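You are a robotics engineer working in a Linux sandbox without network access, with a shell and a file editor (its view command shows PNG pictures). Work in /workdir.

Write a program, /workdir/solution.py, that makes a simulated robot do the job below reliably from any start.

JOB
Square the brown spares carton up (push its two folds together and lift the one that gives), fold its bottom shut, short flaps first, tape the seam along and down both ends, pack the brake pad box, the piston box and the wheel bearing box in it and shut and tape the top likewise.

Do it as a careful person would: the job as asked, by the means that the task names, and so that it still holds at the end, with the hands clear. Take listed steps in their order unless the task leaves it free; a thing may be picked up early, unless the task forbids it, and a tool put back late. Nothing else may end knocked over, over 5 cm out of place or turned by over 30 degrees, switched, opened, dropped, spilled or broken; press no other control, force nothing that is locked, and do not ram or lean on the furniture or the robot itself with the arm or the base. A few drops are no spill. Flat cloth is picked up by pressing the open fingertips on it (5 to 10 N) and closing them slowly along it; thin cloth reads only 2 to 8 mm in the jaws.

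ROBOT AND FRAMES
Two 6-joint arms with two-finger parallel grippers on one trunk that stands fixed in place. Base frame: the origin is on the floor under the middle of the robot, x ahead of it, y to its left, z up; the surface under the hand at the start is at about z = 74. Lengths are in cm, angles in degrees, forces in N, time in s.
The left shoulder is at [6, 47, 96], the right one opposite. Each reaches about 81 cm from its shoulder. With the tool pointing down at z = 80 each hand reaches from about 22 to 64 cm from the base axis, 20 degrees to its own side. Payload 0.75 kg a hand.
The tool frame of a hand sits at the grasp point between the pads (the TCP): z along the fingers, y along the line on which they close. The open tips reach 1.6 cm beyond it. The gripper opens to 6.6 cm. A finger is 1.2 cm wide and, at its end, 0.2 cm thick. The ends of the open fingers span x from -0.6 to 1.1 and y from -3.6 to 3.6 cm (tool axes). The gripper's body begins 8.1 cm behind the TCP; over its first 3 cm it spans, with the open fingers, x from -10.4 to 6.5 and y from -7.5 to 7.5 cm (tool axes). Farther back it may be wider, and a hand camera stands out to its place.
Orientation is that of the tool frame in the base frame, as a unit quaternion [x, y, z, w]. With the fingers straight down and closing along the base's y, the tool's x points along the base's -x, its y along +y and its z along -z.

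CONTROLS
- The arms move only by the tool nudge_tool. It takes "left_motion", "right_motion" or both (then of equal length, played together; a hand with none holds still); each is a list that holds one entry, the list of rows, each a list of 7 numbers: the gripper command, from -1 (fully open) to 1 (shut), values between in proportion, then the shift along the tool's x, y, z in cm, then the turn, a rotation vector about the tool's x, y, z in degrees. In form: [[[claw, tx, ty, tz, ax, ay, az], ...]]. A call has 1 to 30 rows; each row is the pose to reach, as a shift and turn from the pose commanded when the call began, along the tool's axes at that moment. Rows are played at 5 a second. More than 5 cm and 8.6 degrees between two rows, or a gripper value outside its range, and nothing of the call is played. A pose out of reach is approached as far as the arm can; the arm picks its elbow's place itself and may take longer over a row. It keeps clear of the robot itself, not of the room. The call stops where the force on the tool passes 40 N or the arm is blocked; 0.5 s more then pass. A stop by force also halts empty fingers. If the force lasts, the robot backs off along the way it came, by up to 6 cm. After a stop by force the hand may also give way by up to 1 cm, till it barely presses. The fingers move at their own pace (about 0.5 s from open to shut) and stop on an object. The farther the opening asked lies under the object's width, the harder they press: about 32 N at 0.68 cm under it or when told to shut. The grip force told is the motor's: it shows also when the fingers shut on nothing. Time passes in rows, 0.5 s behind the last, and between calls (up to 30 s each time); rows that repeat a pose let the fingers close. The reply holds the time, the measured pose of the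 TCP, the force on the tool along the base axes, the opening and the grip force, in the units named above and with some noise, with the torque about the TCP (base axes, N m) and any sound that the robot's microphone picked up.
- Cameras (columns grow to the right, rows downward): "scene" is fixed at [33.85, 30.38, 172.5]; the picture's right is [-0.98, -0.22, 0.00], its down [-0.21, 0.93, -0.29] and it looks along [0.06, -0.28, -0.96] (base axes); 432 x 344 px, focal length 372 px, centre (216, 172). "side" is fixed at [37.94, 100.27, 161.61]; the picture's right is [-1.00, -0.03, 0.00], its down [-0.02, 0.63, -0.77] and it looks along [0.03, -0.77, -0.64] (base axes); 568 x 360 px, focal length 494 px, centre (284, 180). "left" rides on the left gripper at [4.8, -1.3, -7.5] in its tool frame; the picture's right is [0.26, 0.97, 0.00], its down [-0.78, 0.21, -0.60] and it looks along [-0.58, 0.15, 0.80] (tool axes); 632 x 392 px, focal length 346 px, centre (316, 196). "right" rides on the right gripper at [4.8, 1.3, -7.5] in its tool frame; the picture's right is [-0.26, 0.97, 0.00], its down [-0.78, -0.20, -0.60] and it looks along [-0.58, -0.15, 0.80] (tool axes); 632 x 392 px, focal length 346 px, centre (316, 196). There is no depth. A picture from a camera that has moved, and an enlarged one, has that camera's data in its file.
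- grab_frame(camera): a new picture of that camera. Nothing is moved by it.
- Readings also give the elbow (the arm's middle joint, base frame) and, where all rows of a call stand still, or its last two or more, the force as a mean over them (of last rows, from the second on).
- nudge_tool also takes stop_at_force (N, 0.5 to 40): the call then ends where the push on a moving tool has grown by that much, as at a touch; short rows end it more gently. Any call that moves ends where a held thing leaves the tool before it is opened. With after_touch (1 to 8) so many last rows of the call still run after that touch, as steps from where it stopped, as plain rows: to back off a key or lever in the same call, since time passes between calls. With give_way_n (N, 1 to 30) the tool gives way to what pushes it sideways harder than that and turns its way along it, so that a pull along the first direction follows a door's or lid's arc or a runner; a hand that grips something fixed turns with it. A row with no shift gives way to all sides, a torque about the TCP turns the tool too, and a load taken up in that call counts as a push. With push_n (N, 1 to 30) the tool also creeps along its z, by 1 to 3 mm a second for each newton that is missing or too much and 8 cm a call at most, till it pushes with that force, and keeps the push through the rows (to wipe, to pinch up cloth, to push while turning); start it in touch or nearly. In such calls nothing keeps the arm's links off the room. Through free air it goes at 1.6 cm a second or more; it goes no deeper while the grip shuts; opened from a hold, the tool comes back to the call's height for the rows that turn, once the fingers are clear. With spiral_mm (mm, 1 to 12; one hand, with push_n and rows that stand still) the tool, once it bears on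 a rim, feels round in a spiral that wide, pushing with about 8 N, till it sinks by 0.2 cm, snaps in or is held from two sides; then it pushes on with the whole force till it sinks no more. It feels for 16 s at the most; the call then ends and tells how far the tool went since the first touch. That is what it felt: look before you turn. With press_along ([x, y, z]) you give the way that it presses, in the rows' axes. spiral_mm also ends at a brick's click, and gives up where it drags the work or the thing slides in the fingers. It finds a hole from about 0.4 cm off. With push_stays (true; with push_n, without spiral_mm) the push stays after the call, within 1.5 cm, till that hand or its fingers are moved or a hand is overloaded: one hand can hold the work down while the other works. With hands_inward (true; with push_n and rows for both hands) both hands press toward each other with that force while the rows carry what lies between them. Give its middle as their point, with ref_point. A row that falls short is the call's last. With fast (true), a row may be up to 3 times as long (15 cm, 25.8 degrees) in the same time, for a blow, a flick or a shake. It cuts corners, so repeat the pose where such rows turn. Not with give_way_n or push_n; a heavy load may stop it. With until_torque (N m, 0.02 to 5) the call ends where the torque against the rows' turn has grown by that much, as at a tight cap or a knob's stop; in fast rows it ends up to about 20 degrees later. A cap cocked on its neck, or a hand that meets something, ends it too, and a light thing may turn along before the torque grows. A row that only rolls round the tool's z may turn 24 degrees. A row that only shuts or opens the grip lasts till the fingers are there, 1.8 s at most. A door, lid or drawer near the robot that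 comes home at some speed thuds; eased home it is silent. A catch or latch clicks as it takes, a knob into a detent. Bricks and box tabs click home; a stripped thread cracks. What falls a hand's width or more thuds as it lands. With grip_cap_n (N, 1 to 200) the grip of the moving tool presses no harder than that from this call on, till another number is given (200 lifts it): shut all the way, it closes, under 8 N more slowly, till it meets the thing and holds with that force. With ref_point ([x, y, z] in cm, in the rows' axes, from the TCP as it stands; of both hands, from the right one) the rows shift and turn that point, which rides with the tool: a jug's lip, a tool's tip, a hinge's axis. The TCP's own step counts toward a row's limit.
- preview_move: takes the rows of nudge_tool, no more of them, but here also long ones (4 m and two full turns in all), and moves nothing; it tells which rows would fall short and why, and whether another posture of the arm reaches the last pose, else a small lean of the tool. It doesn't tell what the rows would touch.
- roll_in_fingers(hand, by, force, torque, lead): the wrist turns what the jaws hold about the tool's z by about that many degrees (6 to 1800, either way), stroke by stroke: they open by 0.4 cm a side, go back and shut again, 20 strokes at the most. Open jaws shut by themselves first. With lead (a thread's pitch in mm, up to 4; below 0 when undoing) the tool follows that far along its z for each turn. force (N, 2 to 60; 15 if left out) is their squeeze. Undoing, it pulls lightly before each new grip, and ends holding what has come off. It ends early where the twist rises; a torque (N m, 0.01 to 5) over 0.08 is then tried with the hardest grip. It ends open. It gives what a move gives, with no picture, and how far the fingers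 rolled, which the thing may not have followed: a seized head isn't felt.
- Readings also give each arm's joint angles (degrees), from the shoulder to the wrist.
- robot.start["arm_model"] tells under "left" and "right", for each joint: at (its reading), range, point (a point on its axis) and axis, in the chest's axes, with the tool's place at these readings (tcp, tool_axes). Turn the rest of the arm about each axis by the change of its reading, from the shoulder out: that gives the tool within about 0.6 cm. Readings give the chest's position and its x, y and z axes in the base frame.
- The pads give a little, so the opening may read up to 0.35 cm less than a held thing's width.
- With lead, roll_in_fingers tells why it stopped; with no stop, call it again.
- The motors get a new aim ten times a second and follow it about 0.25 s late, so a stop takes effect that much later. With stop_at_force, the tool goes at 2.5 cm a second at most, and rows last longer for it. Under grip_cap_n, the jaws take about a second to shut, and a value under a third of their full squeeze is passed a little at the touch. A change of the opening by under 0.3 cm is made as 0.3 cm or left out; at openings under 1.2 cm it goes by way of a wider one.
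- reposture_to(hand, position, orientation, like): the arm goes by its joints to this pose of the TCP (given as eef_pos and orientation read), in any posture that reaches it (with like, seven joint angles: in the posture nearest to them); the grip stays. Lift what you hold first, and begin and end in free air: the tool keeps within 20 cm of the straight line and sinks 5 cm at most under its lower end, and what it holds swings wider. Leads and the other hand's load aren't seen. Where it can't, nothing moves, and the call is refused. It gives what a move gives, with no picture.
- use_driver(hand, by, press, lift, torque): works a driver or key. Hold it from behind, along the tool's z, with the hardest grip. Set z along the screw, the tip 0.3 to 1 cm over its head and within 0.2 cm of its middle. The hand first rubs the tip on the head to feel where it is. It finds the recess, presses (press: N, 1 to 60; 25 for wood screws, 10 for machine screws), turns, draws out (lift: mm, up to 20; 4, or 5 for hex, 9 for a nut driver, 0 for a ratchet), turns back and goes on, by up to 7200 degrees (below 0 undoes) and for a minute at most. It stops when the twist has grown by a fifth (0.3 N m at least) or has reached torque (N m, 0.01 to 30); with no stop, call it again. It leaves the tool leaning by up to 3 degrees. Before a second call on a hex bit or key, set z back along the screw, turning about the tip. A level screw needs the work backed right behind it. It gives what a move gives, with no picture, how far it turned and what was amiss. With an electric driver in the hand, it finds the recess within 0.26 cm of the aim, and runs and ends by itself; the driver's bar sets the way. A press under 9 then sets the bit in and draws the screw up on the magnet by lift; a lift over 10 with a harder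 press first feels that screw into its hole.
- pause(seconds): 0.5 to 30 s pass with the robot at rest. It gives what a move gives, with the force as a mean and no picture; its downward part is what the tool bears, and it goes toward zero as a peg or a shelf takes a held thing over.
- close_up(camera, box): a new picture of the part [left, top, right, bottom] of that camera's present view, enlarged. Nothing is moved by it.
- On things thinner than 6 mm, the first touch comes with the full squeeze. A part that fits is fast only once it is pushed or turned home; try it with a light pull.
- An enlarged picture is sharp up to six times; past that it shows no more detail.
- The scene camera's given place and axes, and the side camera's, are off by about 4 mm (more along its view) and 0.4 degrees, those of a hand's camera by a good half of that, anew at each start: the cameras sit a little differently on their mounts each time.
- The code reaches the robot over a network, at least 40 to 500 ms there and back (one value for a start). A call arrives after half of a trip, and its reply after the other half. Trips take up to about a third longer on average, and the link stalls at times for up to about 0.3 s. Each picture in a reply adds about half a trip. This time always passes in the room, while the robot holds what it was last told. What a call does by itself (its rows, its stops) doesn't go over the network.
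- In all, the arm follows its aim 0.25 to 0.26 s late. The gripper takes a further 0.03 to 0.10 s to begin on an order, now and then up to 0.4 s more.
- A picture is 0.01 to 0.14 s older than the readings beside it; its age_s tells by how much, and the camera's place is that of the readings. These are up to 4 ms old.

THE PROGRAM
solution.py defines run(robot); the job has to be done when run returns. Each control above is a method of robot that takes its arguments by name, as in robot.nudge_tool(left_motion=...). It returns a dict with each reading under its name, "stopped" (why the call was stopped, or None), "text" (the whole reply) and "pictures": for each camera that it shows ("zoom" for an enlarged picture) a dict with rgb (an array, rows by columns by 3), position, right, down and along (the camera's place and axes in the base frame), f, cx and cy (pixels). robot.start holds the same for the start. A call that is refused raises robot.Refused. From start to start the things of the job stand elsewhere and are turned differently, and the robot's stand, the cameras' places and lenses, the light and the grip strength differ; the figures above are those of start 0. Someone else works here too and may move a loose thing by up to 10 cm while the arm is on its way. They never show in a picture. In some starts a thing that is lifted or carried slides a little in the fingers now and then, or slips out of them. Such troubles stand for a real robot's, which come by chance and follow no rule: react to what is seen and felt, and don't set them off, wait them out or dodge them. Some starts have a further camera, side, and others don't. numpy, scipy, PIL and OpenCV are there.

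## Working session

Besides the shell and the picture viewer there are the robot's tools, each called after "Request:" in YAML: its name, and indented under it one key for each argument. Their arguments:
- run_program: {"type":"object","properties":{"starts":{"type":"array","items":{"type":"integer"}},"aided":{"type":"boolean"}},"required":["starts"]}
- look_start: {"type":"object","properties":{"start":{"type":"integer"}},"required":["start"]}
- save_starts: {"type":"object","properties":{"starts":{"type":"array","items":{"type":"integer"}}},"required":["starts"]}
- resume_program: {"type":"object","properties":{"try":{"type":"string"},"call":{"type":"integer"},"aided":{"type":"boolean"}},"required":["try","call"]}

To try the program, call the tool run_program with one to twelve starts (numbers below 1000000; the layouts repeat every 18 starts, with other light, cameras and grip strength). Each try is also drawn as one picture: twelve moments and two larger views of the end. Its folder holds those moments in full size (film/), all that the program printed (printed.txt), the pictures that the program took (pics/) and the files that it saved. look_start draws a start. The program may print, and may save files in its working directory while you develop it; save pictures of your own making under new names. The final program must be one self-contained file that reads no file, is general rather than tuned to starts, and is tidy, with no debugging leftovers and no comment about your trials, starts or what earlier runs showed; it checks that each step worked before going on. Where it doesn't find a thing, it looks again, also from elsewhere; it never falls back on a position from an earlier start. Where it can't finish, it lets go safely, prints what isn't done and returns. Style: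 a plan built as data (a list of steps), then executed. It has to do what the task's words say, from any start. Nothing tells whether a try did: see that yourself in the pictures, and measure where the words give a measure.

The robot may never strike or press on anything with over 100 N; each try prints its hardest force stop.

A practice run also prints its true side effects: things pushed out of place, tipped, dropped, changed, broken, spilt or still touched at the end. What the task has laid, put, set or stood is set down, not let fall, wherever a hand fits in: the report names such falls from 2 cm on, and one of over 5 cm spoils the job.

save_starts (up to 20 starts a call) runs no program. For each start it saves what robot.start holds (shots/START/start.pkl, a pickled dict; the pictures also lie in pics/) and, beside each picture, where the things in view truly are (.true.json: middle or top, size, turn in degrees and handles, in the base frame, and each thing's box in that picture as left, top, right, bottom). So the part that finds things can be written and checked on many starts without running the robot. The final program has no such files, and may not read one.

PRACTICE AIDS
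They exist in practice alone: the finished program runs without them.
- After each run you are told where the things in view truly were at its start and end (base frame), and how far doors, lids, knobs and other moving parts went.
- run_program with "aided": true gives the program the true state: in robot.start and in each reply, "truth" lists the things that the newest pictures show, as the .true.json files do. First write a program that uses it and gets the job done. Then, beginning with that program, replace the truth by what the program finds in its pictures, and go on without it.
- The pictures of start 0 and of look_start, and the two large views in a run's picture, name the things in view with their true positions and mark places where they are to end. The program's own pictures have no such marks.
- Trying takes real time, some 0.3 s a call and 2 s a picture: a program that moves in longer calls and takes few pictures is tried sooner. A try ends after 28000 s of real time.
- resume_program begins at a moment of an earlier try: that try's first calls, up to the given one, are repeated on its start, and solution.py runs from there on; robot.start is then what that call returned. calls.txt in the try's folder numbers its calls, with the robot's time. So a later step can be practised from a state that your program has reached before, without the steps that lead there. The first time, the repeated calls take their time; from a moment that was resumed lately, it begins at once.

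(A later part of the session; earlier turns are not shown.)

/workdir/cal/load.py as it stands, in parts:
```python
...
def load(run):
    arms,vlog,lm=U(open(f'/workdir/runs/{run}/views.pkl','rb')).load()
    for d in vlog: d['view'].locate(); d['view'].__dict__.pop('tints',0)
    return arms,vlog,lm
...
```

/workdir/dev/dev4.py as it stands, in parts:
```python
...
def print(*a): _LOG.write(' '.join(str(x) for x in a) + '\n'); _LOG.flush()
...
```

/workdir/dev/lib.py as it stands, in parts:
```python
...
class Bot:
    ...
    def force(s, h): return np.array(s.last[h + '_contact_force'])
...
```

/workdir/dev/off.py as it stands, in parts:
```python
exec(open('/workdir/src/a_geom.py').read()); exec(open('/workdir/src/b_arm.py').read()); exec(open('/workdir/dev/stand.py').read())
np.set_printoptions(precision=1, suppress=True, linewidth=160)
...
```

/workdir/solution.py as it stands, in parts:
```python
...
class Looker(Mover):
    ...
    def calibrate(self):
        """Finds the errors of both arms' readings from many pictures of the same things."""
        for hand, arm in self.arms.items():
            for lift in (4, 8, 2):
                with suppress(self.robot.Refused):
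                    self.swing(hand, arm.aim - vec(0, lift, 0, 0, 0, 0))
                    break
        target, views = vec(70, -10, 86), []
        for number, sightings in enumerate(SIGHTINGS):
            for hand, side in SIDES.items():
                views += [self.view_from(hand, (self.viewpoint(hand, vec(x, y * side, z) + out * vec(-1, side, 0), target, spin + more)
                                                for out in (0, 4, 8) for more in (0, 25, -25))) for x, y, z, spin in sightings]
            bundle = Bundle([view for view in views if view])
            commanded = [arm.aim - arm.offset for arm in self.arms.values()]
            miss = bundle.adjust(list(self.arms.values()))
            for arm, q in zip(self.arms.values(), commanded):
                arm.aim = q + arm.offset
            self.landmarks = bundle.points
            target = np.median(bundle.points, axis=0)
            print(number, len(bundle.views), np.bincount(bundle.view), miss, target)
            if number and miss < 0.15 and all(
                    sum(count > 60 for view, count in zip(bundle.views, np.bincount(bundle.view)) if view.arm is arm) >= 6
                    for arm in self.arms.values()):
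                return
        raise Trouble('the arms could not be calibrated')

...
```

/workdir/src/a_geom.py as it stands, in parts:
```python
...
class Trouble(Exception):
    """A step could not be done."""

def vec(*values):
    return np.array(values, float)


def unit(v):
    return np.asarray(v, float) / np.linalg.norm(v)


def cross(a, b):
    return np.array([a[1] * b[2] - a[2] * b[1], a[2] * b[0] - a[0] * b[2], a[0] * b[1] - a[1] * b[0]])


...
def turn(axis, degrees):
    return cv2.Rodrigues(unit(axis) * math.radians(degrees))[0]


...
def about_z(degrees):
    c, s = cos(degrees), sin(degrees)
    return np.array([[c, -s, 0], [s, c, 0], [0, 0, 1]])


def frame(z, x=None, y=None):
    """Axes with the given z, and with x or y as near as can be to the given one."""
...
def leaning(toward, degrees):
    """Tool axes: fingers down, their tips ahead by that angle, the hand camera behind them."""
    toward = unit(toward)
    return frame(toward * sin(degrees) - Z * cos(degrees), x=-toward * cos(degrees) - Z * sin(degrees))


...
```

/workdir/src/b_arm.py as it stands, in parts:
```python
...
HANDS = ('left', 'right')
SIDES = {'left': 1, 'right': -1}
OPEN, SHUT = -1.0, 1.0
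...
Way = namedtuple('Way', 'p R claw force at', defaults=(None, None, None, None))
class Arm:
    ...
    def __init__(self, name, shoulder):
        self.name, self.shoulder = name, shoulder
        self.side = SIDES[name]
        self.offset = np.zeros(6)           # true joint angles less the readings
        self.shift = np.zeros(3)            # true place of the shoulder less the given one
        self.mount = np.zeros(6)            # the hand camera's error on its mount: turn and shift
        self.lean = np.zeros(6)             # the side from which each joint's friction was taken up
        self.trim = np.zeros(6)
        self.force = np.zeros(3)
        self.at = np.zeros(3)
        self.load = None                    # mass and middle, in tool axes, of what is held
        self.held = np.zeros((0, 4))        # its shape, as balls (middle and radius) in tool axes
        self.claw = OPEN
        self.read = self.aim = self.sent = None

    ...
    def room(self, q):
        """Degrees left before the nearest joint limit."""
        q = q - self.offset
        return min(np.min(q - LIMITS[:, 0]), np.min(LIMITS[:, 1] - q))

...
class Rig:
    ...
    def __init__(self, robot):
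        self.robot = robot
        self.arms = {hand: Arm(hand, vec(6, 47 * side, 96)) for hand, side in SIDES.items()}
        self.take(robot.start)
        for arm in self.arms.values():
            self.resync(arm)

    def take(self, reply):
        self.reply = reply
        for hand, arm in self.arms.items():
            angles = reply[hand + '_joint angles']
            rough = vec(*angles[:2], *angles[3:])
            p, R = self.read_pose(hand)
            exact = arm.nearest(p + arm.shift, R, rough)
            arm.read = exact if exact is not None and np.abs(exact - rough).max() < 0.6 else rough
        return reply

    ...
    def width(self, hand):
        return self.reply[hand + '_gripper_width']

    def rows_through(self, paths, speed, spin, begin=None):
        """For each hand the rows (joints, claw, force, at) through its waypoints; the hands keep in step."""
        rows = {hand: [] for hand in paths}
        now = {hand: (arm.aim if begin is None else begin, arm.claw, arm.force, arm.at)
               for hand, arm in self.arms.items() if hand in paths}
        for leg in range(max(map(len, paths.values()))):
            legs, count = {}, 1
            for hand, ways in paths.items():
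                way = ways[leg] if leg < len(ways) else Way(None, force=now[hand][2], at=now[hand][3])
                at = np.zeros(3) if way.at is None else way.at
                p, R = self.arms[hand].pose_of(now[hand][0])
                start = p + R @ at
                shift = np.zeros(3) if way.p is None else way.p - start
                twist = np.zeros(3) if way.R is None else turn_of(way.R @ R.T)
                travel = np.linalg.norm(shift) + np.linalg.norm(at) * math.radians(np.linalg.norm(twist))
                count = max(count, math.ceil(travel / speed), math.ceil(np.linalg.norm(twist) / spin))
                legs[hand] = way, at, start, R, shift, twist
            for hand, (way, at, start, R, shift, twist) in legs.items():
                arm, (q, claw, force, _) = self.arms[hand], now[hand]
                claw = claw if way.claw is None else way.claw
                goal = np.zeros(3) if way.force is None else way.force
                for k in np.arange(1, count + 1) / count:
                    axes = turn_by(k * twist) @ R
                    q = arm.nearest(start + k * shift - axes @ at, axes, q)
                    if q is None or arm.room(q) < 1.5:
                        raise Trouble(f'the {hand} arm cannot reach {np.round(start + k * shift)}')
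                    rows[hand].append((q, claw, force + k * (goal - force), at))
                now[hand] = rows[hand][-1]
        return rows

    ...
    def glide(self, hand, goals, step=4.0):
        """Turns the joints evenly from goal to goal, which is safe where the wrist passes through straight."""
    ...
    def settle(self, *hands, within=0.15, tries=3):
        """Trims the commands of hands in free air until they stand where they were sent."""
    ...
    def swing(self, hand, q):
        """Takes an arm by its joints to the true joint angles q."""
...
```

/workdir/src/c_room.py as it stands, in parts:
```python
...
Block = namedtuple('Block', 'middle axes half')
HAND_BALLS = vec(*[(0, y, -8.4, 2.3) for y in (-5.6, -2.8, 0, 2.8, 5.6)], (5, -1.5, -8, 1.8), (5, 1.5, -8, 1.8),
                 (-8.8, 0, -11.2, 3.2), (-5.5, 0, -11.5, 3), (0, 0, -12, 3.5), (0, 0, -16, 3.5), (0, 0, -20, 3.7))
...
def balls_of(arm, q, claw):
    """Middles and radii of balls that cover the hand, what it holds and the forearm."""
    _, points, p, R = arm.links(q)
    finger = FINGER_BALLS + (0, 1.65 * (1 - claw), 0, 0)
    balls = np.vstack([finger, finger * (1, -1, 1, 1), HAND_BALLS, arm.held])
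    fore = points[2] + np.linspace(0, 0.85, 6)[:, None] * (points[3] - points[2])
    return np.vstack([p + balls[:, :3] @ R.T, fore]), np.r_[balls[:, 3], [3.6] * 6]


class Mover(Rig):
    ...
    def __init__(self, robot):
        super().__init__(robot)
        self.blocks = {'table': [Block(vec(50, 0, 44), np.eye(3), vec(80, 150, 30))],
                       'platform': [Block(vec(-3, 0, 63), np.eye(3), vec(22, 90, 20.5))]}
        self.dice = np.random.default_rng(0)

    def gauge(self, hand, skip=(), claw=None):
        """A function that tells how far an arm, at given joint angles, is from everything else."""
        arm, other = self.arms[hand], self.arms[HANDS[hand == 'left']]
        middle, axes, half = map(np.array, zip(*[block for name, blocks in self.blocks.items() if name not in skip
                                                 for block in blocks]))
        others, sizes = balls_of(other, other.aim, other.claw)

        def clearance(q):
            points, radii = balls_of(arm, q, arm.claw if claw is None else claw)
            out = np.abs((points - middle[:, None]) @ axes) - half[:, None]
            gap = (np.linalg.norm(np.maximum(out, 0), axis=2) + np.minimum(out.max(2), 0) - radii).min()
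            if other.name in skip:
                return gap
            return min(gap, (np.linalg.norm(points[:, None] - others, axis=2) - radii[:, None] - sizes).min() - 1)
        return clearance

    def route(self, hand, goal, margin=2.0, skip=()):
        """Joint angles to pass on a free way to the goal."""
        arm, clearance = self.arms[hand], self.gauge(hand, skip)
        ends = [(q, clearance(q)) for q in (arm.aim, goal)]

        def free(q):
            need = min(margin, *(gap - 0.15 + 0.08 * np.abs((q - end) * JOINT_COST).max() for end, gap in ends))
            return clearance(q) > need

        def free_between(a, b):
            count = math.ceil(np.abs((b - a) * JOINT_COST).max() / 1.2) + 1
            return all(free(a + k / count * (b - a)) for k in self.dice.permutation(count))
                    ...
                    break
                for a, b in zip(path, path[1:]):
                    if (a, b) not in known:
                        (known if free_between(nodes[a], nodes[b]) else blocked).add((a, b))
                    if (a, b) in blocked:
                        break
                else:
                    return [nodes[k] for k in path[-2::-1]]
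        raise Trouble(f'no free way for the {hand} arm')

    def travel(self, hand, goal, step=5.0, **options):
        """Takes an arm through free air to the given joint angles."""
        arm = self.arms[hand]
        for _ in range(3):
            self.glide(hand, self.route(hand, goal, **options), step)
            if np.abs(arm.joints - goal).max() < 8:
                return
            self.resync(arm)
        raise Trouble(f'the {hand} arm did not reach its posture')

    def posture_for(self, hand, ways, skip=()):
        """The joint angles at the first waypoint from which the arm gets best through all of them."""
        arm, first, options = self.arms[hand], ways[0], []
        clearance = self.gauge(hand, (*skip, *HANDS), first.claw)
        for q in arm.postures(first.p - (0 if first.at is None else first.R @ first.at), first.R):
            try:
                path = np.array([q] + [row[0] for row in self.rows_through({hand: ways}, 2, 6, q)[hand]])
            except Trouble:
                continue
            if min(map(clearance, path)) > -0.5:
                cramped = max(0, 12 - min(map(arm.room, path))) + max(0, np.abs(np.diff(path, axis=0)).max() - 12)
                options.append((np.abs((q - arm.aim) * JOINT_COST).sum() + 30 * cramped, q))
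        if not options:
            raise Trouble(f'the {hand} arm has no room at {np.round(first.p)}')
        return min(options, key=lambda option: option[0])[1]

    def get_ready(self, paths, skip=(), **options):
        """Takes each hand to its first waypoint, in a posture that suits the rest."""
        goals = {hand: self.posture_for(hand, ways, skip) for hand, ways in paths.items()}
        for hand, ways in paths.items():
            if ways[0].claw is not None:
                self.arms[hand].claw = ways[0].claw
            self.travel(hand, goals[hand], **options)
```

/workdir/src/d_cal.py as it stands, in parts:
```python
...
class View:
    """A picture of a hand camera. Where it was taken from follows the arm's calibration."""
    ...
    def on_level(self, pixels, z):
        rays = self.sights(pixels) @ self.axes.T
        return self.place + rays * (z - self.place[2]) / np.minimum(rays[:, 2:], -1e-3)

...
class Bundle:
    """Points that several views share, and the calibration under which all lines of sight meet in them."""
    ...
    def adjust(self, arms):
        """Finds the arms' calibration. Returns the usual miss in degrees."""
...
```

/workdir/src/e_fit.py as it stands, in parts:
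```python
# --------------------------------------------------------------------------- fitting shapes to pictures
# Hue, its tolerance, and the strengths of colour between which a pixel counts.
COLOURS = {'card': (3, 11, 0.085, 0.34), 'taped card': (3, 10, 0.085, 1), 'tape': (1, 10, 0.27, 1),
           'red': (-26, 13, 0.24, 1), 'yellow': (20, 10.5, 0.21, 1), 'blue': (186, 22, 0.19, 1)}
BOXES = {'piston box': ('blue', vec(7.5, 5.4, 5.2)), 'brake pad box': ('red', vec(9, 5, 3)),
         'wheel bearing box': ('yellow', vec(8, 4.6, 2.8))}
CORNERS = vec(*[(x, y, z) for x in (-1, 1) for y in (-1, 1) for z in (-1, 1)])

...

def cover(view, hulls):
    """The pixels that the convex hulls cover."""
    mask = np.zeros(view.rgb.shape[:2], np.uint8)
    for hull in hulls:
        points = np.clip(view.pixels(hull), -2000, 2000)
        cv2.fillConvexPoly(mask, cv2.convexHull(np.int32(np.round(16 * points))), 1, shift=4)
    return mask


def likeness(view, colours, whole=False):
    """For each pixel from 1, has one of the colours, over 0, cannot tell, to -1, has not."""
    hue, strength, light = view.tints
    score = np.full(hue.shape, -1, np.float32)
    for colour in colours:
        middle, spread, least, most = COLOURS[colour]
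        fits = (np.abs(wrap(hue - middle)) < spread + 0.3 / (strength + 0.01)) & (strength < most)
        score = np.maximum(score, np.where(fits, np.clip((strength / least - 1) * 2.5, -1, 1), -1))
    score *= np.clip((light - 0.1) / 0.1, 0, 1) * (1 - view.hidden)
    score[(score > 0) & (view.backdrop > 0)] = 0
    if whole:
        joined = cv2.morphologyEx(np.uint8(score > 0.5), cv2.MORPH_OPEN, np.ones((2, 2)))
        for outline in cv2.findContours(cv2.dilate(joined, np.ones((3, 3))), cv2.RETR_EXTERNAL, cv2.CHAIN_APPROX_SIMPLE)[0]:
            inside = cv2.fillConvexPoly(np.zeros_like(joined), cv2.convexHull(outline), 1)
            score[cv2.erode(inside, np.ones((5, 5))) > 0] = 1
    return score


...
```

```bash
cd /workdir; sed -n 1,200p dev/dev4.py | grep -v '^ *#' | sed -n 1,90p | cut -c1-260 | tail -50; cat dev/tables.py | head -40; python3 - <<'E'
import json,glob
for k in range(18):
    T={}
    for f in glob.glob(f'shots/{k}/pics/*.true.json'):
        d=json.load(open(f))
        for t in (d if isinstance(d,list) else d.get('things',d)): T[t['name']]=t
    o=f'{k:2d}'
    for n in ('brown spares carton','brake pad box','piston box','wheel bearing box','red tape gun','leaflet'):
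        t=T.get(n); o+=' | '+(f"{t['centre'][0]:5.1f} {t['centre'][1]:5.1f} {t['yaw']:4.0f}" if t else ' '*16)
    print(o,[ (n,[round(x) for x in t['centre'][:2]]) for n,t in T.items() if 'carton' not in n and n not in ('brake pad box','piston box','wheel bearing box','red tape gun','leaflet')])
E
```

```text
    def send(s, poses, **o):
        try: super().send(poses, **o)
        finally: s.save()
    def swing(s, h, q):
        super().swing(h, q); s.save()
    def update(s):
        I=np.eye(3)
        for n, t in s.truth.items():
            if 'size' not in t or 'centre' not in t or n.startswith('C'): continue
            c = vec(*t['centre']); Rt = about_z(t['yaw'])
            if 'gun' in n: s.blocks['gun'] = [Block(c + Rt @ vec(2.6, 1.25, 0), Rt, vec(4.8, 4.8, 2.9)), Block(c + Rt @ vec(-9.4, -1.7, 0), Rt, vec(6, 1.1, 1.6)), Block(c + Rt @ vec(12, -4, 0), Rt, vec(3.4, 2.3, 2.9))] if c[2] < 79 else []
            elif n == 'leaflet': s.blocks[n] = [Block(c - 2.7 * Rt[:, 1] * np.sign(Rt[0, 1]), Rt @ turn(X, -28 if (Rt @ Y)[0] > 0 else 28), vec(21, 0.2, 15))]
            else: s.blocks[n] = [Block(c, Rt, vec(*t['size']) / 2)]
    def cblock(s, M, eL, top):
        s.blocks['carton'] = [Block(vec(M[0], M[1], (74 + top) / 2), np.column_stack([eL, cross(Z, eL), Z]), vec(10.9, 7.9, (top - 74) / 2))]
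    def go(s, left=None, right=None, **k): s.move({h: w for h, w in (('left', left), ('right', right)) if w}, **k)
    def jump(s, h, p, R, at=None, flip=None):
        a = s.arms[h]; p = np.asarray(p, float) - (0 if at is None else R @ at)
        c = [q for q in a.postures(p, R) if a.room(q) > 2 and (flip is None or (q[4] < 0) == flip)]
        if not c: raise Trouble(f'no ik {h} {fm(p)} {a.postures(p, R)}')
        s.swing(h, min(c, key=lambda q: np.abs(q - a.aim).sum()))
    def ik(s, h, p, R, at=None):
        a = s.arms[h]; p = np.asarray(p, float) - (0 if at is None else R @ at)
        c = [q for q in a.postures(p, R) if a.room(q) > 2]
        if not c: raise Trouble(f'no ik {h} {fm(p)} {a.postures(p, R)}')
        return min(c, key=lambda q: np.abs(q - a.aim).sum())
    def pic(s, cam, name=None, box=None):
        r = s.robot.grab_frame(camera=cam) if box is None else s.robot.close_up(camera=cam, box=[int(b) for b in box]); s.note(r)
        p = r['pictures'][cam if box is None else 'zoom']
        if name: Image.fromarray(p['rgb']).save(name + '.png')
        return p
    def zoom(s, cam, Xp, half, name=None):
        p = s.mem.get(cam) if cam in ('scene', 'side') else None
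        if p is None: p = s.mem[cam] = {k: (v.shape if k == 'rgb' else v) for k, v in s.pic(cam).items()}
        d = np.asarray(Xp) - p['position']; z = d @ p['along']; u = p['cx'] + p['f'] * (d @ p['right']) / z; v = p['cy'] + p['f'] * (d @ p['down']) / z
        H, W = p['rgb'][:2]; r = half * p['f'] / z; rw = r * W / H
        return s.pic(cam, name, [max(0, u - rw), max(0, v - r), min(W, u + rw), min(H, v + r)])
    def snap(s, name, Xp=(42, 0, 82), half=25):
        s.zoom('scene', Xp, half, name + 'a'); s.zoom('side', Xp, half, name + 'b')
    def state(s, tag='', hands=''):
        T = s.truth; o = f'[{s.reply["clock"]:.1f}] {tag} '
        if 'C' in T: o += f"C{fm(T['C']['centre'])} y{T['C']['yaw']:.0f} t{T['C']['tilt']} "
        o += 'W' + fm([T['C ' + k]['now'] for k in ('left wall', 'right wall') if 'C ' + k in T][:1], 1)
        for e in ('bottom', 'top'):
            o += ' ' + e[0] + fm([T.get(f'C {k} {e} flap', {'now': np.nan})['now'] for k in ('left', 'right', 'front', 'back')], 0)
        for h in hands:
            h = {'l': 'left', 'r': 'right'}[h]; a = s.arms[h]; p, R = a.pose_of(a.aim); m = a.point(a.at)
            o += f" |{h[0]}{fm(m)} e{fm(m - p - R @ a.at)} F{fm(s.reply.get(h + '_mean force', s.reply[h + '_contact_force']), 0)}"
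        print(o.replace('-0)', '0)'))
    def cframe(s):
import pickle, numpy as np, cv2
from PIL import Image, ImageDraw
k=1.55; xs=np.arange(110,10,-1/k); ys=np.arange(85,-95,-1/k)
P=np.stack(list(np.meshgrid(xs,ys,indexing='ij'))+[np.full((len(xs),len(ys)),74.)],-1)
W=Image.new('RGB',(5*(len(ys)+3),4*(len(xs)+3)))
for s in range(18):
    r=pickle.load(open(f'shots/{s}/start.pkl','rb')); out=np.zeros(P.shape,np.uint8); 
    for cam in sorted(('scene','side'),key=lambda c:-r['pictures'][c]['along'][2]):
        p=r['pictures'][cam]; d=P-p['position']; z=d@p['along']; u=p['cx']+p['f']*(d@p['right'])/z; v=p['cy']+p['f']*(d@p['down'])/z
        ok=(z>0)&(u>0)&(v>0)&(u<p['rgb'].shape[1]-1)&(v<p['rgb'].shape[0]-1)
        im=cv2.remap(p['rgb'],u.astype('f'),v.astype('f'),cv2.INTER_LINEAR); out[ok]=im[ok]
    im=Image.fromarray(out); D=ImageDraw.Draw(im); D.text((2,2),str(s),fill='lime')
    for y in (60,40): D.line([((85-y)*k,(110-60)*k),((85-y)*k,(110-30)*k)],fill='lime')
    D.line([(0,(110-30)*k),(30,(110-30)*k)],fill='red')
    W.paste(im,(s%5*(len(ys)+3),s//5*(len(xs)+3)))
W.save('tmp/a.png')
 0 |  44.7  -6.8  -95 |  35.7  30.8  -66 |  56.8  17.9 -100 |  49.8  30.1  -20 |                  |  71.5 -12.5 -109 []
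 1 |  44.7  -5.0  -83 |  33.9  24.3  130 |  46.4  15.0 -125 |  60.1  16.8 -154 |                  |                  []
 2 |                  |  51.9   9.3 -140 |  36.2  22.0  -92 |  57.3  26.5  -11 |                  |                  []
 3 |  39.0 -11.1  -85 |  31.1   6.3 -100 |  51.5  17.2    5 |  51.8   4.7   -7 |                  |                  []
 4 |  40.5  -6.9  -85 |  35.1  12.4   23 |  50.8  12.8    3 |  61.9   7.5  135 |                  |                  []
 5 |  38.3 -10.9  -77 |  32.5   8.5   80 |  42.3  27.4   59 |  55.1   9.6 -143 |                  |                  []
 6 |  38.6 -24.8  -87 |  33.4   3.3  171 |  45.3   0.6  -82 |  54.9  -2.2  -18 |  49.4 -63.5    0 |                  []
 7 |  47.7 -10.1 -103 |  37.7   9.3  137 |  56.2   9.6 -161 |  59.7  22.7 -140 |                  |                  []
 8 |  50.2 -10.9 -123 |  58.5   6.6  -30 |  35.2  24.1   68 |  37.0   9.6 -108 |  44.4 -53.5    0 |  74.7 -29.4  -98 []
 9 |  40.0 -13.2  -70 |  30.5   5.8   48 |  57.3  -0.1   83 |  43.9   7.1 -151 |                  |                  []
10 |                  |  46.7   5.0   10 |  33.7  -2.1  -34 |  60.3  -7.5  -89 |                  |                  []
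11 |  45.0 -16.1  -74 |  32.7   8.4   34 |  50.1  12.2  -77 |  42.1  27.1 -138 |                  |                  []
12 |  50.0  -2.5  -90 |  41.1  13.9 -152 |  36.6  26.0  -82 |  64.2  28.1   21 |                  |                  []
13 |  48.9 -18.9  -81 |  38.0   0.7  109 |  40.1  17.9  -13 |  50.5   0.7  126 |                  |                  []
14 |  38.4 -17.4 -108 |  53.7  16.2  -66 |  35.0   5.3  135 |  51.8   4.1  164 |  44.4 -53.5    0 |                  []
15 |  32.6 -14.2  -94 |  41.7   5.9   36 |  31.5  15.6  107 |  55.3  13.9  169 |                  |                  []
16 |  40.5 -11.3  -71 |  48.1  10.2  -47 |  50.6  28.9 -120 |  31.8  26.4   34 |                  |                  []
17 |  46.5 -11.1  -84 |  30.4   4.0  178 |  33.1  23.8 -157 |  46.4   8.3  114 |                  |                  []
```

```bash
cd /workdir; cat dev/packsearch2.py; grep -n "rel\|down\|up \|centre" runs/076_start0/log.txt | cut -c1-330 | head -20; grep -i -n "tape" runs/082_start0/log.txt | cut -c1-400 | head; ls runs/082_start0 | head -50
```

```text
src=open('/workdir/dev/packsearch.py').read(); exec(src[:src.index('rng=')])
from scipy.optimize import differential_evolution
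def rect(x,size):
    t=vec(cos(x[2]),sin(x[2])); n=vec(-t[1],t[0]); c=x[3:5]-x[5]*t
    return np.array([c+a*size[0]/2*t+b*size[1]/2*n for a,b in((1,1),(1,-1),(-1,-1),(-1,1))]),(t,n)
def sep(A,Bb):
    return max(max((A[0]@d).min()-(Bb[0]@d).max(),(Bb[0]@d).min()-(A[0]@d).max()) for d in A[1]+Bb[1])
def parts(v,zf):
    f,p=v[:6],v[6:]; A=rect(f,(9,5)); P=rect(p,(7.5,5.4))
    pp=lambda x: turn(Z,x[2])@turn(X,x[1])@leaning(X,x[0])
    wall=lambda r:(vec(7.5,10.5)-np.abs(r[0])).min()
    return clear(vec(f[3],f[4],zf),pp(f)),clear(vec(p[3],p[4],6.8),pp(p)),wall(A),wall(P),sep(A,P)/1.5
for zf,roll in ((5.8,0.01),(5.8,8),(6.4,8)):
  for seed in (0,1):
    r=differential_evolution(lambda v:-min(parts(v,zf)),[(15,42),(-roll,roll),(-60,20),(1,5),(-8,0),(-1,2.5),(15,42),(-roll,roll),(-50,60),(1,5),(0,8),(-1,2)],seed=seed,maxiter=120,popsize=12,tol=1e-4,polish=False)
    print(zf,roll,fm(parts(r.x,zf),2),fm(r.x[:6],1),fm(r.x[6:],1))
3:piston box 5.26 14.5 rel (1.9 -0.1 1.8) tilt 0 F [1.2, -1.4, -4.9] [-0.08, -0.07, 0.09]
4:[460.2] down C(47.9 0.9 79.2) y-91 t89 W(90.0) b(90 90 90 89) t(1 1 -1 1) |l(42.8 6.6 80.5) e(-0.2 0.1 -0.2) F(0 0 1)
5:    {'name': 'piston box', 'centre': [41.9, 5.9, 78.0], 'size': [7.5, 5.4, 5.2], 'yaw': 41.0, 'tilt': 0, 'foot_top_z': [75.4, 80.6]}
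6:[466.5] up C(47.9 0.9 79.2) y-91 t89 W(90.0) b(90 90 90 89) t(1 1 -1 1) |l(42.9 6.5 98.0) e(-0.1 -0.0 -0.0) F(-5 7 -2)
7:    {'name': 'piston box', 'centre': [41.9, 5.9, 77.4], 'size': [7.5, 5.4, 5.2], 'yaw': 41.0, 'tilt': 1, 'foot_top_z': [74.7, 80.1]}
8:brake pad box 4.91 14.9 rel (2.8 -0.0 0.2) tilt 0 F [0.1, 0.5, -4.8] [-0.01, -0.09, -0.04]
9:[494.2] down C(47.9 0.9 79.2) y-91 t89 W(90.0) b(90 90 90 89) t(1 1 -1 1) |l(43.1 -4.3 79.6) e(-0.1 -0.3 -0.2) F(0 1 1)
10:    {'name': 'brake pad box', 'centre': [41.1, -3.0, 78.0], 'size': [9.0, 5.0, 3.0], 'yaw': 143.0, 'tilt': 6, 'foot_top_z': [76.0, 80.0]}
11:[500.5] up C(47.9 0.9 79.2) y-91 t89 W(90.0) b(90 90 90 89) t(1 1 -1 1) |l(43.1 -4.4 98.2) e(-0.1 -0.4 0.2) F(1 -1 -2)
12:    {'name': 'brake pad box', 'centre': [41.2, -3.1, 76.3], 'size': [9.0, 5.0, 3.0], 'yaw': 143.0, 'tilt': 1, 'foot_top_z': [74.7, 77.9]}
14:wheel bearing box 4.56 15.2 rel (2.2 -0.0 0.2) tilt 0 F [1.0, -0.4, -4.1] [-0.04, -0.11, -0.01]
15:[526.4] down C(47.9 0.9 79.2) y-91 t89 W(90.0) b(90 90 90 89) t(1 1 -1 1) |l(43.4 -3.8 81.2) e(0.2 0.3 -0.0) F(0 0 0)
16:    {'name': 'wheel bearing box', 'centre': [41.8, -2.7, 79.9], 'size': [8.0, 4.6, 2.8], 'yaw': -39.0, 'tilt': 0, 'foot_top_z': [78.5, 81.3]}
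17:[532.8] up C(47.9 0.9 79.2) y-91 t89 W(90.0) b(90 90 90 89) t(1 1 -1 1) |l(43.4 -3.8 98.4) e(0.2 0.3 0.4) F(1 -1 -2)
18:    {'name': 'wheel bearing box', 'centre': [41.8, -2.6, 79.2], 'size': [8.0, 4.6, 2.8], 'yaw': -39.0, 'tilt': 1, 'foot_top_z': [77.7, 80.6]}
30:{'name': 'red tape gun', 'centre': [45.4, -43.3, 76.9], 'size': [30.7, 12.5, 5.8], 'yaw': -1.0, 'tilt': 0, 'foot_top_z': [74.0, 79.8], 'handles': [[36.0, -44.8, 76.9]]}
calls.txt
film
film.png
log.txt
m05far.png
m06over.png
m07down2.5.png
m08down4.png
m09down5.5.png
m10down6.5.png
m11cut46.png
m12cut38.png
m13cut30.png
m14cut24.png
pics
printed.txt
solution.py
state.pkl
z0.png
z1.png
z2.png
```

```bash
cd /workdir; cat dev/e22.py dev/e26.py; sed -n '/def cframe/,+6p' dev/dev4.py; cat runs/036_start0/log.txt | cut -c1-200;  cat runs/047_start0/log.txt | cut -c1-200; cat dev/e51.py; grep -n "def find_grip" -A12 dev/dev4.py
```

```text
FROM='028_start0'
LEAD=vec(0,0,1.7); TRAIL=vec(1,0,1.7)
def trial(b,aA,aC,F,tag,hA=0):
    b.zoom('scene',(44,-12,75),25); c,eL,eH=b.cframe(); A=c-10.5*eL; C=c+25.5*eL; B=c+10.5*eL
    RA=leaning(eL,aA); RC=leaning(-eL,aC); zA=sin(aA)-0.25+hA; zC=sin(aC)-0.1
    b.go(left=[Way(A-1.5*eL+(zA+0.2)*Z,RA,SHUT,at=LEAD)],right=[Way(C+1.5*eL+(zC+0.2)*Z,RC,SHUT,at=LEAD)],speed=2)
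    def both(f,dz=0,**k): b.go(left=[Way(A+zA*Z,RA,force=-f/8*Z+f*eL,at=LEAD)],right=[Way(C+(zC+dz)*Z-(15-math.sqrt(225-dz*dz))*eL,RC,force=-f*eL,at=LEAD)],**k)
    both(0,speed=0.4); b.state('contact','lr')
    for k in range(1,4): both(F*k/3,hold=1)
    b.state('push','lr')
    both(F,0.8,speed=0.2,hold=1); b.zoom('scene',c,25); b.state('lift1','lr')
    both(F,1.8,speed=0.25,hold=1); b.zoom('side',c+7*eL,16,tag); b.state('lift2','lr')
    if b.truth['C left wall']['now']>4: raise Trouble('opened')
    both(F,0,speed=0.4); both(F/2,hold=1); both(0)
    b.go(left=[Way(A-2*eL+Z,RA,at=LEAD)],right=[Way(C+2*eL+Z,RC,at=LEAD)],speed=1)
def main(b):
    b.jump('left',vec(44,8,86),leaning(-Y,20),flip=False); b.jump('right',vec(42,-36,86),leaning(Y,15),flip=False)
    trial(b,22,15,10,'a0')
    trial(b,22,15,14,'a1')
    trial(b,22,15,17,'a2')
FROM='040_start0'
def main(b):
    b.ignore.add('red tape gun'); RO=b.mem['roller']
    c,eL,eH=b.cframe(); P=lambda h,z: c-3*eL+h*eH+(1.95+z)*Z
    b.go(left=[Way(vec(34,5,90),None),Way(vec(34,30,92),None)],right=[Way(P(0,8)+10*eL,gunR(b,eL,30),at=RO)])
    R=gunR(b,-eH,25)
    b.go(right=[Way(P(1,5),R,at=RO)],speed=3)
    b.go(right=[Way(P(1,1),R,at=RO),Way(P(1,0),R,force=-7*Z,at=RO)],speed=0.7,hold=6); b.state('press','r')
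    for k,h in enumerate((-3,-7,-11)):
        b.go(right=[Way(P(h,0),R,force=-7*Z,at=RO)],speed=0.4); b.zoom('side',P(h+3,2),8,f'a{k}'); b.state(f'h{h}','r'); gunrel(b)
    b.go(right=[Way(P(h,3),R,at=RO)],speed=1); b.zoom('side',P(h+3,2),8,f'a4')
    def cframe(s):
        T = s.truth['C']; c = vec(*T['centre']); c[2] = 74; eL = about_z(T['yaw'])[:, 0]
        return c, eL, cross(Z, eL)
def look_pose(h, cam, target, down):
    R = frame(np.asarray(target, float) - cam, y=np.asarray(down, float)) @ CAMS[h][1].T
    return np.asarray(cam, float) - R @ CAMS[h][0], R

resumed 35.4 35.4
[44.8] contact C(44.7 -6.8 74.2) y-95 t0 W(2.0) b(0 0 0 0) t(0 0 0 0) |l(45.8 3.8 74.1) e(0.2 0.1 -0.0) F(-4 6 2) |r(42.6 -32.5 74.2) e(0.1 -0.2 0.0) F(-3 -3 2)
[48.8] push C(44.7 -6.8 74.2) y-96 t0 W(2.0) b(0 0 0 0) t(0 0 0 0) |l(46.0 3.7 74.1) e(0.4 0.1 -0.0) F(3 10 5) |r(42.8 -32.5 74.2) e(0.3 -0.3 0.0) F(-2 -15 2)
[50.9] lift1 C(44.7 -6.8 74.2) y-96 t0 W(4.1) b(0 0 0 0) t(0 0 0 0) |l(46.0 3.7 74.1) e(0.4 0.1 -0.0) F(3 12 6) |r(42.8 -32.4 75.0) e(0.3 -0.2 0.1) F(-1 -12 -5)
[53.6] lift2 C(44.7 -6.9 74.2) y-96 t0 W(8.2) b(0 0 0 0) t(0 0 0 0) |l(46.0 3.7 74.1) e(0.4 0.1 -0.0) F(3 11 5) |r(42.8 -32.3 76.1) e(0.3 -0.2 0.1) F(-2 -11 -5)
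TROUBLE opened , line 441, 
resumed 71.3 71.3
[73.9] a60 C(46.0 -9.6 82.5) y-105 t54 W(135.0) b(0 0 0 0) t(0 0 0 0) |l(48.0 -3.6 92.5) e(3.1 2.6 -0.5) F(-3 13 2) |r(44.1 -18.2 88.6) e(0.8 -1.3 -0.5) F(-3 -9 9)
[80.3] b C(46.7 -5.0 74.6) y-103 t2 W(83.8) b(0 0 0 0) t(0 0 0 0) |l(47.7 5.7 74.6) e(1.6 1.3 0.1) F(-2 8 4) |r(44.0 -17.7 88.8) e(0.8 -0.8 -0.4) F(0 -3 11)
[84.3] c C(46.1 -4.6 74.2) y-102 t0 W(80.8) b(0 0 0 0) t(0 0 0 0) |l(46.8 8.5 75.5) e(0.2 0.2 0.1) F(4 -2 -4) |r(43.3 -16.8 92.0) e(0.1 0.0 0.0) F(1 1 -3)
FROM='081_start0'
def main(b):
    b.end_tape(ON_BOTTOM); b.return_gun(); b.see(10.6,'z0'); print(b.truth['red tape gun'])
    p,R=look_pose('right',b.carton.at(28,0,22),b.carton.at(11,0,7),-Z); b.travel('right',b.ik('right',p,R)); b.pic('right','z1'); b.zoom('side',b.carton.at(-11,0,8),10,'z2')
100:    def find_grip(s):
101-        s.pic('right','grip%d'%s.reply['clock']); H,C,t=gunframe(s); p,R=s.arms['right'].pose; h=R.T@(H-p); d=R.T@(C-H); h[1]=0
102-        s.grip=s.mem['grip']=Grip(h,math.degrees(math.atan2(d[2],-d[0]))); gunrel(s)
103-        s.arms['right'].load=s.grip.load; s.arms['right'].held=s.grip.balls
104-    def see(s,top,tag=None):
105-        s.zoom('scene',s.mem.get('M',vec(40,-8,82)),24,tag); M,eL,eW=uframe(s); s.carton=Spot(M,eL); s.mem['M']=M+8*Z; s.update(); s.cblock(M,eL,74+top); s.state(tag or '')
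106-    def mark(s,tag):
107-        s.n=getattr(s,'n',0)+1; r=s.arms['right'].point(s.grip.roller); s.zoom('scene' if r[1]<-10 else 'side',r,11,f'm{s.n:02d}{tag}'); s.state(tag,'lr')
108-        r,u,v,w=roller_true(s); M,eL,eW=sframe(s); d=r-M-5.25*Z
109-        print('      roller',fm((d@eL,d@eW,d[2]),1),'phi %.0f'%math.degrees(math.atan2(-u@eL,-u[2])),'side %.0f'%math.degrees(math.asin(u@eW)),'M',s.reply['right_moment'])
```

```bash
cd /workdir; cp -r src old/src_084; git init -q . 2>/dev/null; printf 'runs\nshots\npics\ntmp\nstart0\n__pycache__\n*.pkl\n' > .gitignore; git add -A >/dev/null 2>&1; git -c user.name=a -c user.email=a@b commit -qm base; git mv src/g_poses.py src/h_poses.py
python3 - <<'E'
import re
def sub(path, a, b, n=1):
    s=open(path).read(); assert a in s, (path,a); open(path,'w').write(s.replace(a,b,n))
# ---- arm: hold
sub('src/b_arm.py', """        self.load = None                    # mass and middle, in tool axes, of what is held
        self.held = np.zeros((0, 4))        # its shape, as balls (middle and radius) in tool axes
""", """        self.hold = None                    # what is held, and how
        self.load = None                    # the mass that the hand bears, and its middle in tool axes
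""")
sub('src/c_room.py', "HAND_BALLS, arm.held])", "HAND_BALLS, *([arm.hold.balls] if arm.hold else [])])")
sub('src/b_arm.py', """        self.robot = robot
""", """        self.robot, self.heard = robot, ''
""")
sub('src/b_arm.py', """        self.reply = reply
""", """        self.reply = reply
        self.heard += str(reply.get('heard') or '')
""")
s=open('src/e_fit.py').read()
a=s.index("# Hue, its tolerance"); b=s.index("def cover(")
s=s[:a]+'''# Hue, its tolerance, and the strengths of colour between which a pixel counts.
COLOURS = {'card': (3, 11, 0.085, 1), 'tape': (1, 10, 0.27, 1),
           'red': (-26, 13, 0.18, 1), 'yellow': (21, 8, 0.23, 1), 'blue': (186, 22, 0.12, 1)}


'''+s[b:]
s=s.replace('''def likeness(view, colours, whole=False):''','''def likeness(view, colours, solid=False):''').replace("if whole:","if solid:")
open('src/e_fit.py','w').write(s)
E
cat > src/f_look.py <<'E'

# --------------------------------------------------------------------------- looking
LEVEL = 74.0                                # the table top
FINGER_HULL = vec(*[(x, y, 1.8) for x in (-0.1, 1.2) for y in (-0.1, 0.4)], *[(x, y, -4.6) for x in (-2.9, 2.9) for y in (0.4, 2.8)])
CORNERS = vec(*[(x, y, z) for x in (-1, 1) for y in (-1, 1) for z in (-1, 1)])
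# Camera places, for the left hand, and turns about the line of sight from which the arms are calibrated.
SIGHTINGS = ([(26, 14, 112, 0), (36, 26, 104, 35), (36, 12, 122, -30)],
             [(20, 12, 97, 100), (42, 14, 110, -110), (24, 32, 120, 150), (28, 20, 104, -150)],
             [(30, 10, 104, -70), (22, 24, 108, 70), (40, 22, 118, 130), (28, 12, 120, -140)])


def board_through(points, dice):
    """The block round the leaning board on which most of the points lie."""
    points, best = points[(points[:, 2] > LEVEL + 2) & (np.linalg.norm(points - (60, 0, LEVEL), axis=1) < 70)], []
    for a, b, c in points[dice.integers(len(points), size=(400, 3))]:
        normal = cross(b - a, c - a)
        if 0.2 < abs(normal[2]) / (np.linalg.norm(normal) + 1e-9) < 0.8:
            best = max(best, points[np.abs((points - a) @ unit(normal)) < 0.5], key=len)
    if len(best) < 40:
        raise Trouble('the leaflet was not seen')
    best = best[np.linalg.norm(best - np.median(best, axis=0), axis=1) < 25]
    axes = frame(np.linalg.svd(best - best.mean(0), full_matrices=False)[2][2], y=Z)
    low, high = (best @ axes).min(0), (best @ axes).max(0)
    return Block(axes @ (low + high) / 2, axes, (high - low) / 2 * (1, 1, 0) + (3, 3, 0.4))


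class Looker(Mover):
    """Takes pictures with the hand cameras, and calibrates the arms by them."""

    def __init__(self, robot):
        super().__init__(robot)
        self.lens = {hand: View(arm, robot.start['pictures'][hand]).on_hand for hand, arm in self.arms.items()}
        self.blocks['unknown'] = [Block(vec(50, 0, 77), np.eye(3), vec(32, 90, 6))]
        self.blocks['leaflet'] = [Block(vec(78, 0, 88), turn(Y, 25), vec(16, 90, 20))]

    def snap(self, hand):
        """A picture, with masks for what the robot hides and for what lies behind the work."""
        view = View(self.arms[hand], self.robot.grab_frame(camera=hand)['pictures'][hand])
        p, R = view.tool
        finger = FINGER_HULL + self.width(hand) / 2 * Y
        other = self.arms[HANDS[hand == 'left']]
        balls = [(middle, radius) for middle, radius in zip(*balls_of(other, other.joints, other.claw))
                 if (middle - view.place) @ view.axes[:, 2] > radius]
        view.hidden = cover(view, [p + finger * (1, side, 1) @ R.T for side in (1, -1)]
                            + [middle + CORNERS * (radius, radius, 0) @ view.axes.T for middle, radius in balls])
        rows, columns = np.indices(view.hidden.shape)
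        ground = view.on_level(np.c_[columns.ravel(), rows.ravel()], LEVEL).reshape(*rows.shape, 3)
        view.backdrop = (cover(view, [middle + CORNERS * half @ axes.T for middle, axes, half in self.blocks['leaflet']])
                         | (np.abs(ground[..., 0] - 45) > 35) | (np.abs(ground[..., 1]) > 85))
        return view

    def viewpoint(self, hand, place, target, spin=0):
        """The camera at that place, with the target in the part of the picture that the fingers leave free."""
        sight = unit(target - place)
        down = turn(sight, spin) @ (unit((target - self.arms[hand].shoulder) * (1, 1, 0)) + Z)
        at, axes = self.lens[hand]
        return Way(place, frame(sight, y=down) @ (axes @ turn(X, 12)).T, OPEN, at=at)

    def views_from(self, hand, viewpoints):
        """A picture from the first of the viewpoints that the hand can get to, as a list of one or none."""
        for way in viewpoints:
            with suppress(NoRoom):
                goal = self.posture_for(hand, [way])
                if self.gauge(hand, claw=OPEN)(goal) > 2.5 and self.arms[hand].room(goal) > 10:
                    self.travel(hand, goal, OPEN)
                    self.glide(hand, goal)
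                    return [self.snap(hand)]
        return []

    def views_over(self, hand, target, height=42, back=13, swing=0):
        """A picture from above the target, from the side of the hand's shoulder."""
        toward = about_z(swing) @ unit((self.arms[hand].shoulder - target) * (1, 1, 0))
        return self.views_from(hand, (self.viewpoint(hand, target + (back + more) * toward + (height - less) * Z, target, spin)
                                      for more, less in ((0, 0), (6, 2), (12, 4), (20, 6), (-6, 0), (28, 8))
                                      for spin in (0, 50, -50, 180)))

    def calibrate(self):
        """Finds the errors of both arms' readings from many pictures of the leaflet, and where that stands."""
        for hand, arm in self.arms.items():
            for lift in (4, 8, 2):
                with suppress(self.robot.Refused):
                    self.swing(hand, arm.aim - vec(0, lift, 0, 0, 0, 0))
                    break
        target, views = vec(70, -10, 86), []
        for number, sightings in enumerate(SIGHTINGS):
            for hand, side in SIDES.items():
                for x, y, z, spin in sightings:
                    views += self.views_from(hand, (self.viewpoint(hand, vec(x - out, (y + out) * side, z), target, spin + more)
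                                                    for out in (0, 4, 8) for more in (0, 25, -25)))
            bundle = Bundle(views)
            commanded = [arm.aim - arm.offset for arm in self.arms.values()]
            miss = bundle.adjust(list(self.arms.values()))
            for arm, q in zip(self.arms.values(), commanded):
                arm.aim = q + arm.offset
            target = np.median(bundle.points, axis=0)
            useful = [view.arm.name for view, count in zip(views, np.bincount(bundle.view)) if count > 60]
            if miss < 0.15 and min(map(useful.count, HANDS)) >= 6:
                self.blocks['leaflet'] = [board_through(bundle.points, self.dice)]
                return
        raise Trouble('the arms could not be calibrated')
E
python3 - <<'E'
def sub(path, a, b, n=1):
    s=open(path).read(); assert a in s, (path,a); open(path,'w').write(s.replace(a,b,n))
sub('/workdir/src/f_look.py',"for number, sightings in enumerate(SIGHTINGS):","for sightings in SIGHTINGS:")
sub('/workdir/src/a_geom.py','''def vec(''','''class NoRoom(Trouble):
    """A planned move is out of reach or blocked; nothing has moved."""


def vec(''')
sub('/workdir/src/b_arm.py',"raise Trouble(f'the {hand} arm cannot reach","raise NoRoom(f'the {hand} arm cannot reach")
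sub('/workdir/src/c_room.py',"raise Trouble(f'no free way","raise NoRoom(f'no free way")
sub('/workdir/src/c_room.py',"raise Trouble(f'the {hand} arm has no room","raise NoRoom(f'the {hand} arm has no room")
sub('/workdir/src/c_room.py',"            except Trouble:\n","            except NoRoom:\n")
sub('/workdir/src/c_room.py','''    def travel(self, hand, goal, step=5.0, **options):
        """Takes an arm through free air to the given joint angles."""
        arm = self.arms[hand]
        for _ in range(3):
            self.glide(hand, self.route(hand, goal, **options), step)
''','''    def travel(self, hand, goal, claw=None):
        """Takes an arm through free air to the given joint angles."""
        arm = self.arms[hand]
        arm.claw = arm.claw if claw is None else claw
        for _ in range(3):
            self.glide(hand, self.route(hand, goal), 3.0 if arm.hold else 5.0)
''')
sub('/workdir/src/c_room.py','''    def get_ready(self, paths, skip=(), **options):
        """Takes each hand to its first waypoint, in a posture that suits the rest."""
        goals = {hand: self.posture_for(hand, ways, skip) for hand, ways in paths.items()}
        for hand, ways in paths.items():
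            if ways[0].claw is not None:
                self.arms[hand].claw = ways[0].claw
            self.travel(hand, goals[hand], **options)
''','''    def get_ready(self, paths, *skip):
        """Takes each hand to its first waypoint, in a posture that suits the rest."""
        goals = {hand: self.posture_for(hand, ways, skip) for hand, ways in paths.items()}
        for hand, ways in paths.items():
            self.make_way(hand, goals[hand])
            self.travel(hand, goals[hand], ways[0].claw)
        self.settle(*paths)

    def make_way(self, hand, goal):
        """Draws the other hand back if it is idle and near the given joint angles of this one."""
        other = self.arms[HANDS[hand == 'left']]
        if not other.force.any() and self.gauge(hand, self.blocks)(goal) < 5:
            self.stand_back(other.name)

    def stand_back(self, hand):
        way = Way(vec(32, 30 * SIDES[hand], 104), leaning(X, 15))
        self.travel(hand, self.posture_for(hand, [way]))
''')
sub('/workdir/src/c_room.py','''        middle, axes, half = map(np.array, zip(*[block for name, blocks in self.blocks.items() if name not in skip
                                                 for block in blocks]))''','''        middle, axes, half = map(np.array, zip(PLATFORM, *[block for name, blocks in self.blocks.items() if name not in skip
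                                                           for block in blocks]))''')
sub('/workdir/src/c_room.py',''',
                       'platform': [Block(vec(-3, 0, 63), np.eye(3), vec(22, 90, 20.5))]}''','}')
sub('/workdir/src/c_room.py',"HAND_BALLS = ","PLATFORM = Block(vec(-3, 0, 63), np.eye(3), vec(22, 90, 20.5))\nHAND_BALLS = ")
sub('/workdir/src/c_room.py',"def route(self, hand, goal, margin=2.0, skip=()):","def route(self, hand, goal, margin=2.0):")
sub('/workdir/src/c_room.py',"self.gauge(hand, skip)\n        ends","self.gauge(hand)\n        ends")
E
```

```text
bash: git: command not found
bash: git: command not found
```

```bash
cd /workdir; ls src old; grep -n "NoRoom\|make_way\|PLATFORM\|self.hold\b\|heard" src/*.py | cut -c1-150; head -12 src/e_fit.py
```

```text
old:
f_job.py
src_084

src:
a_geom.py
b_arm.py
c_room.py
d_cal.py
e_fit.py
f_look.py
g_poses.py
src/a_geom.py:21:class NoRoom(Trouble):
src/b_arm.py:30:        self.hold = None                    # what is held, and how
src/b_arm.py:113:        self.robot, self.heard = robot, ''
src/b_arm.py:121:        self.heard += str(reply.get('heard') or '')
src/b_arm.py:165:                        raise NoRoom(f'the {hand} arm cannot reach {np.round(start + k * shift)}')
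src/c_room.py:4:PLATFORM = Block(vec(-3, 0, 63), np.eye(3), vec(22, 90, 20.5))
src/c_room.py:35:        middle, axes, half = map(np.array, zip(PLATFORM, *[block for name, blocks in self.blocks.items() if name not in skip
src/c_room.py:90:        raise NoRoom(f'no free way for the {hand} arm')
src/c_room.py:110:            except NoRoom:
src/c_room.py:116:            raise NoRoom(f'the {hand} arm has no room at {np.round(first.p)}')
src/c_room.py:123:            self.make_way(hand, goals[hand])
src/c_room.py:127:    def make_way(self, hand, goal):
src/f_look.py:62:            with suppress(NoRoom):

# --------------------------------------------------------------------------- fitting shapes to pictures
# Hue, its tolerance, and the strengths of colour between which a pixel counts.
COLOURS = {'card': (3, 11, 0.085, 1), 'tape': (1, 10, 0.27, 1),
           'red': (-26, 13, 0.18, 1), 'yellow': (21, 8, 0.23, 1), 'blue': (186, 22, 0.12, 1)}


def cover(view, hulls):
    """The pixels that the convex hulls cover."""
    mask = np.zeros(view.rgb.shape[:2], np.uint8)
    for hull in hulls:
        points = np.clip(view.pixels(hull), -2000, 2000)
```

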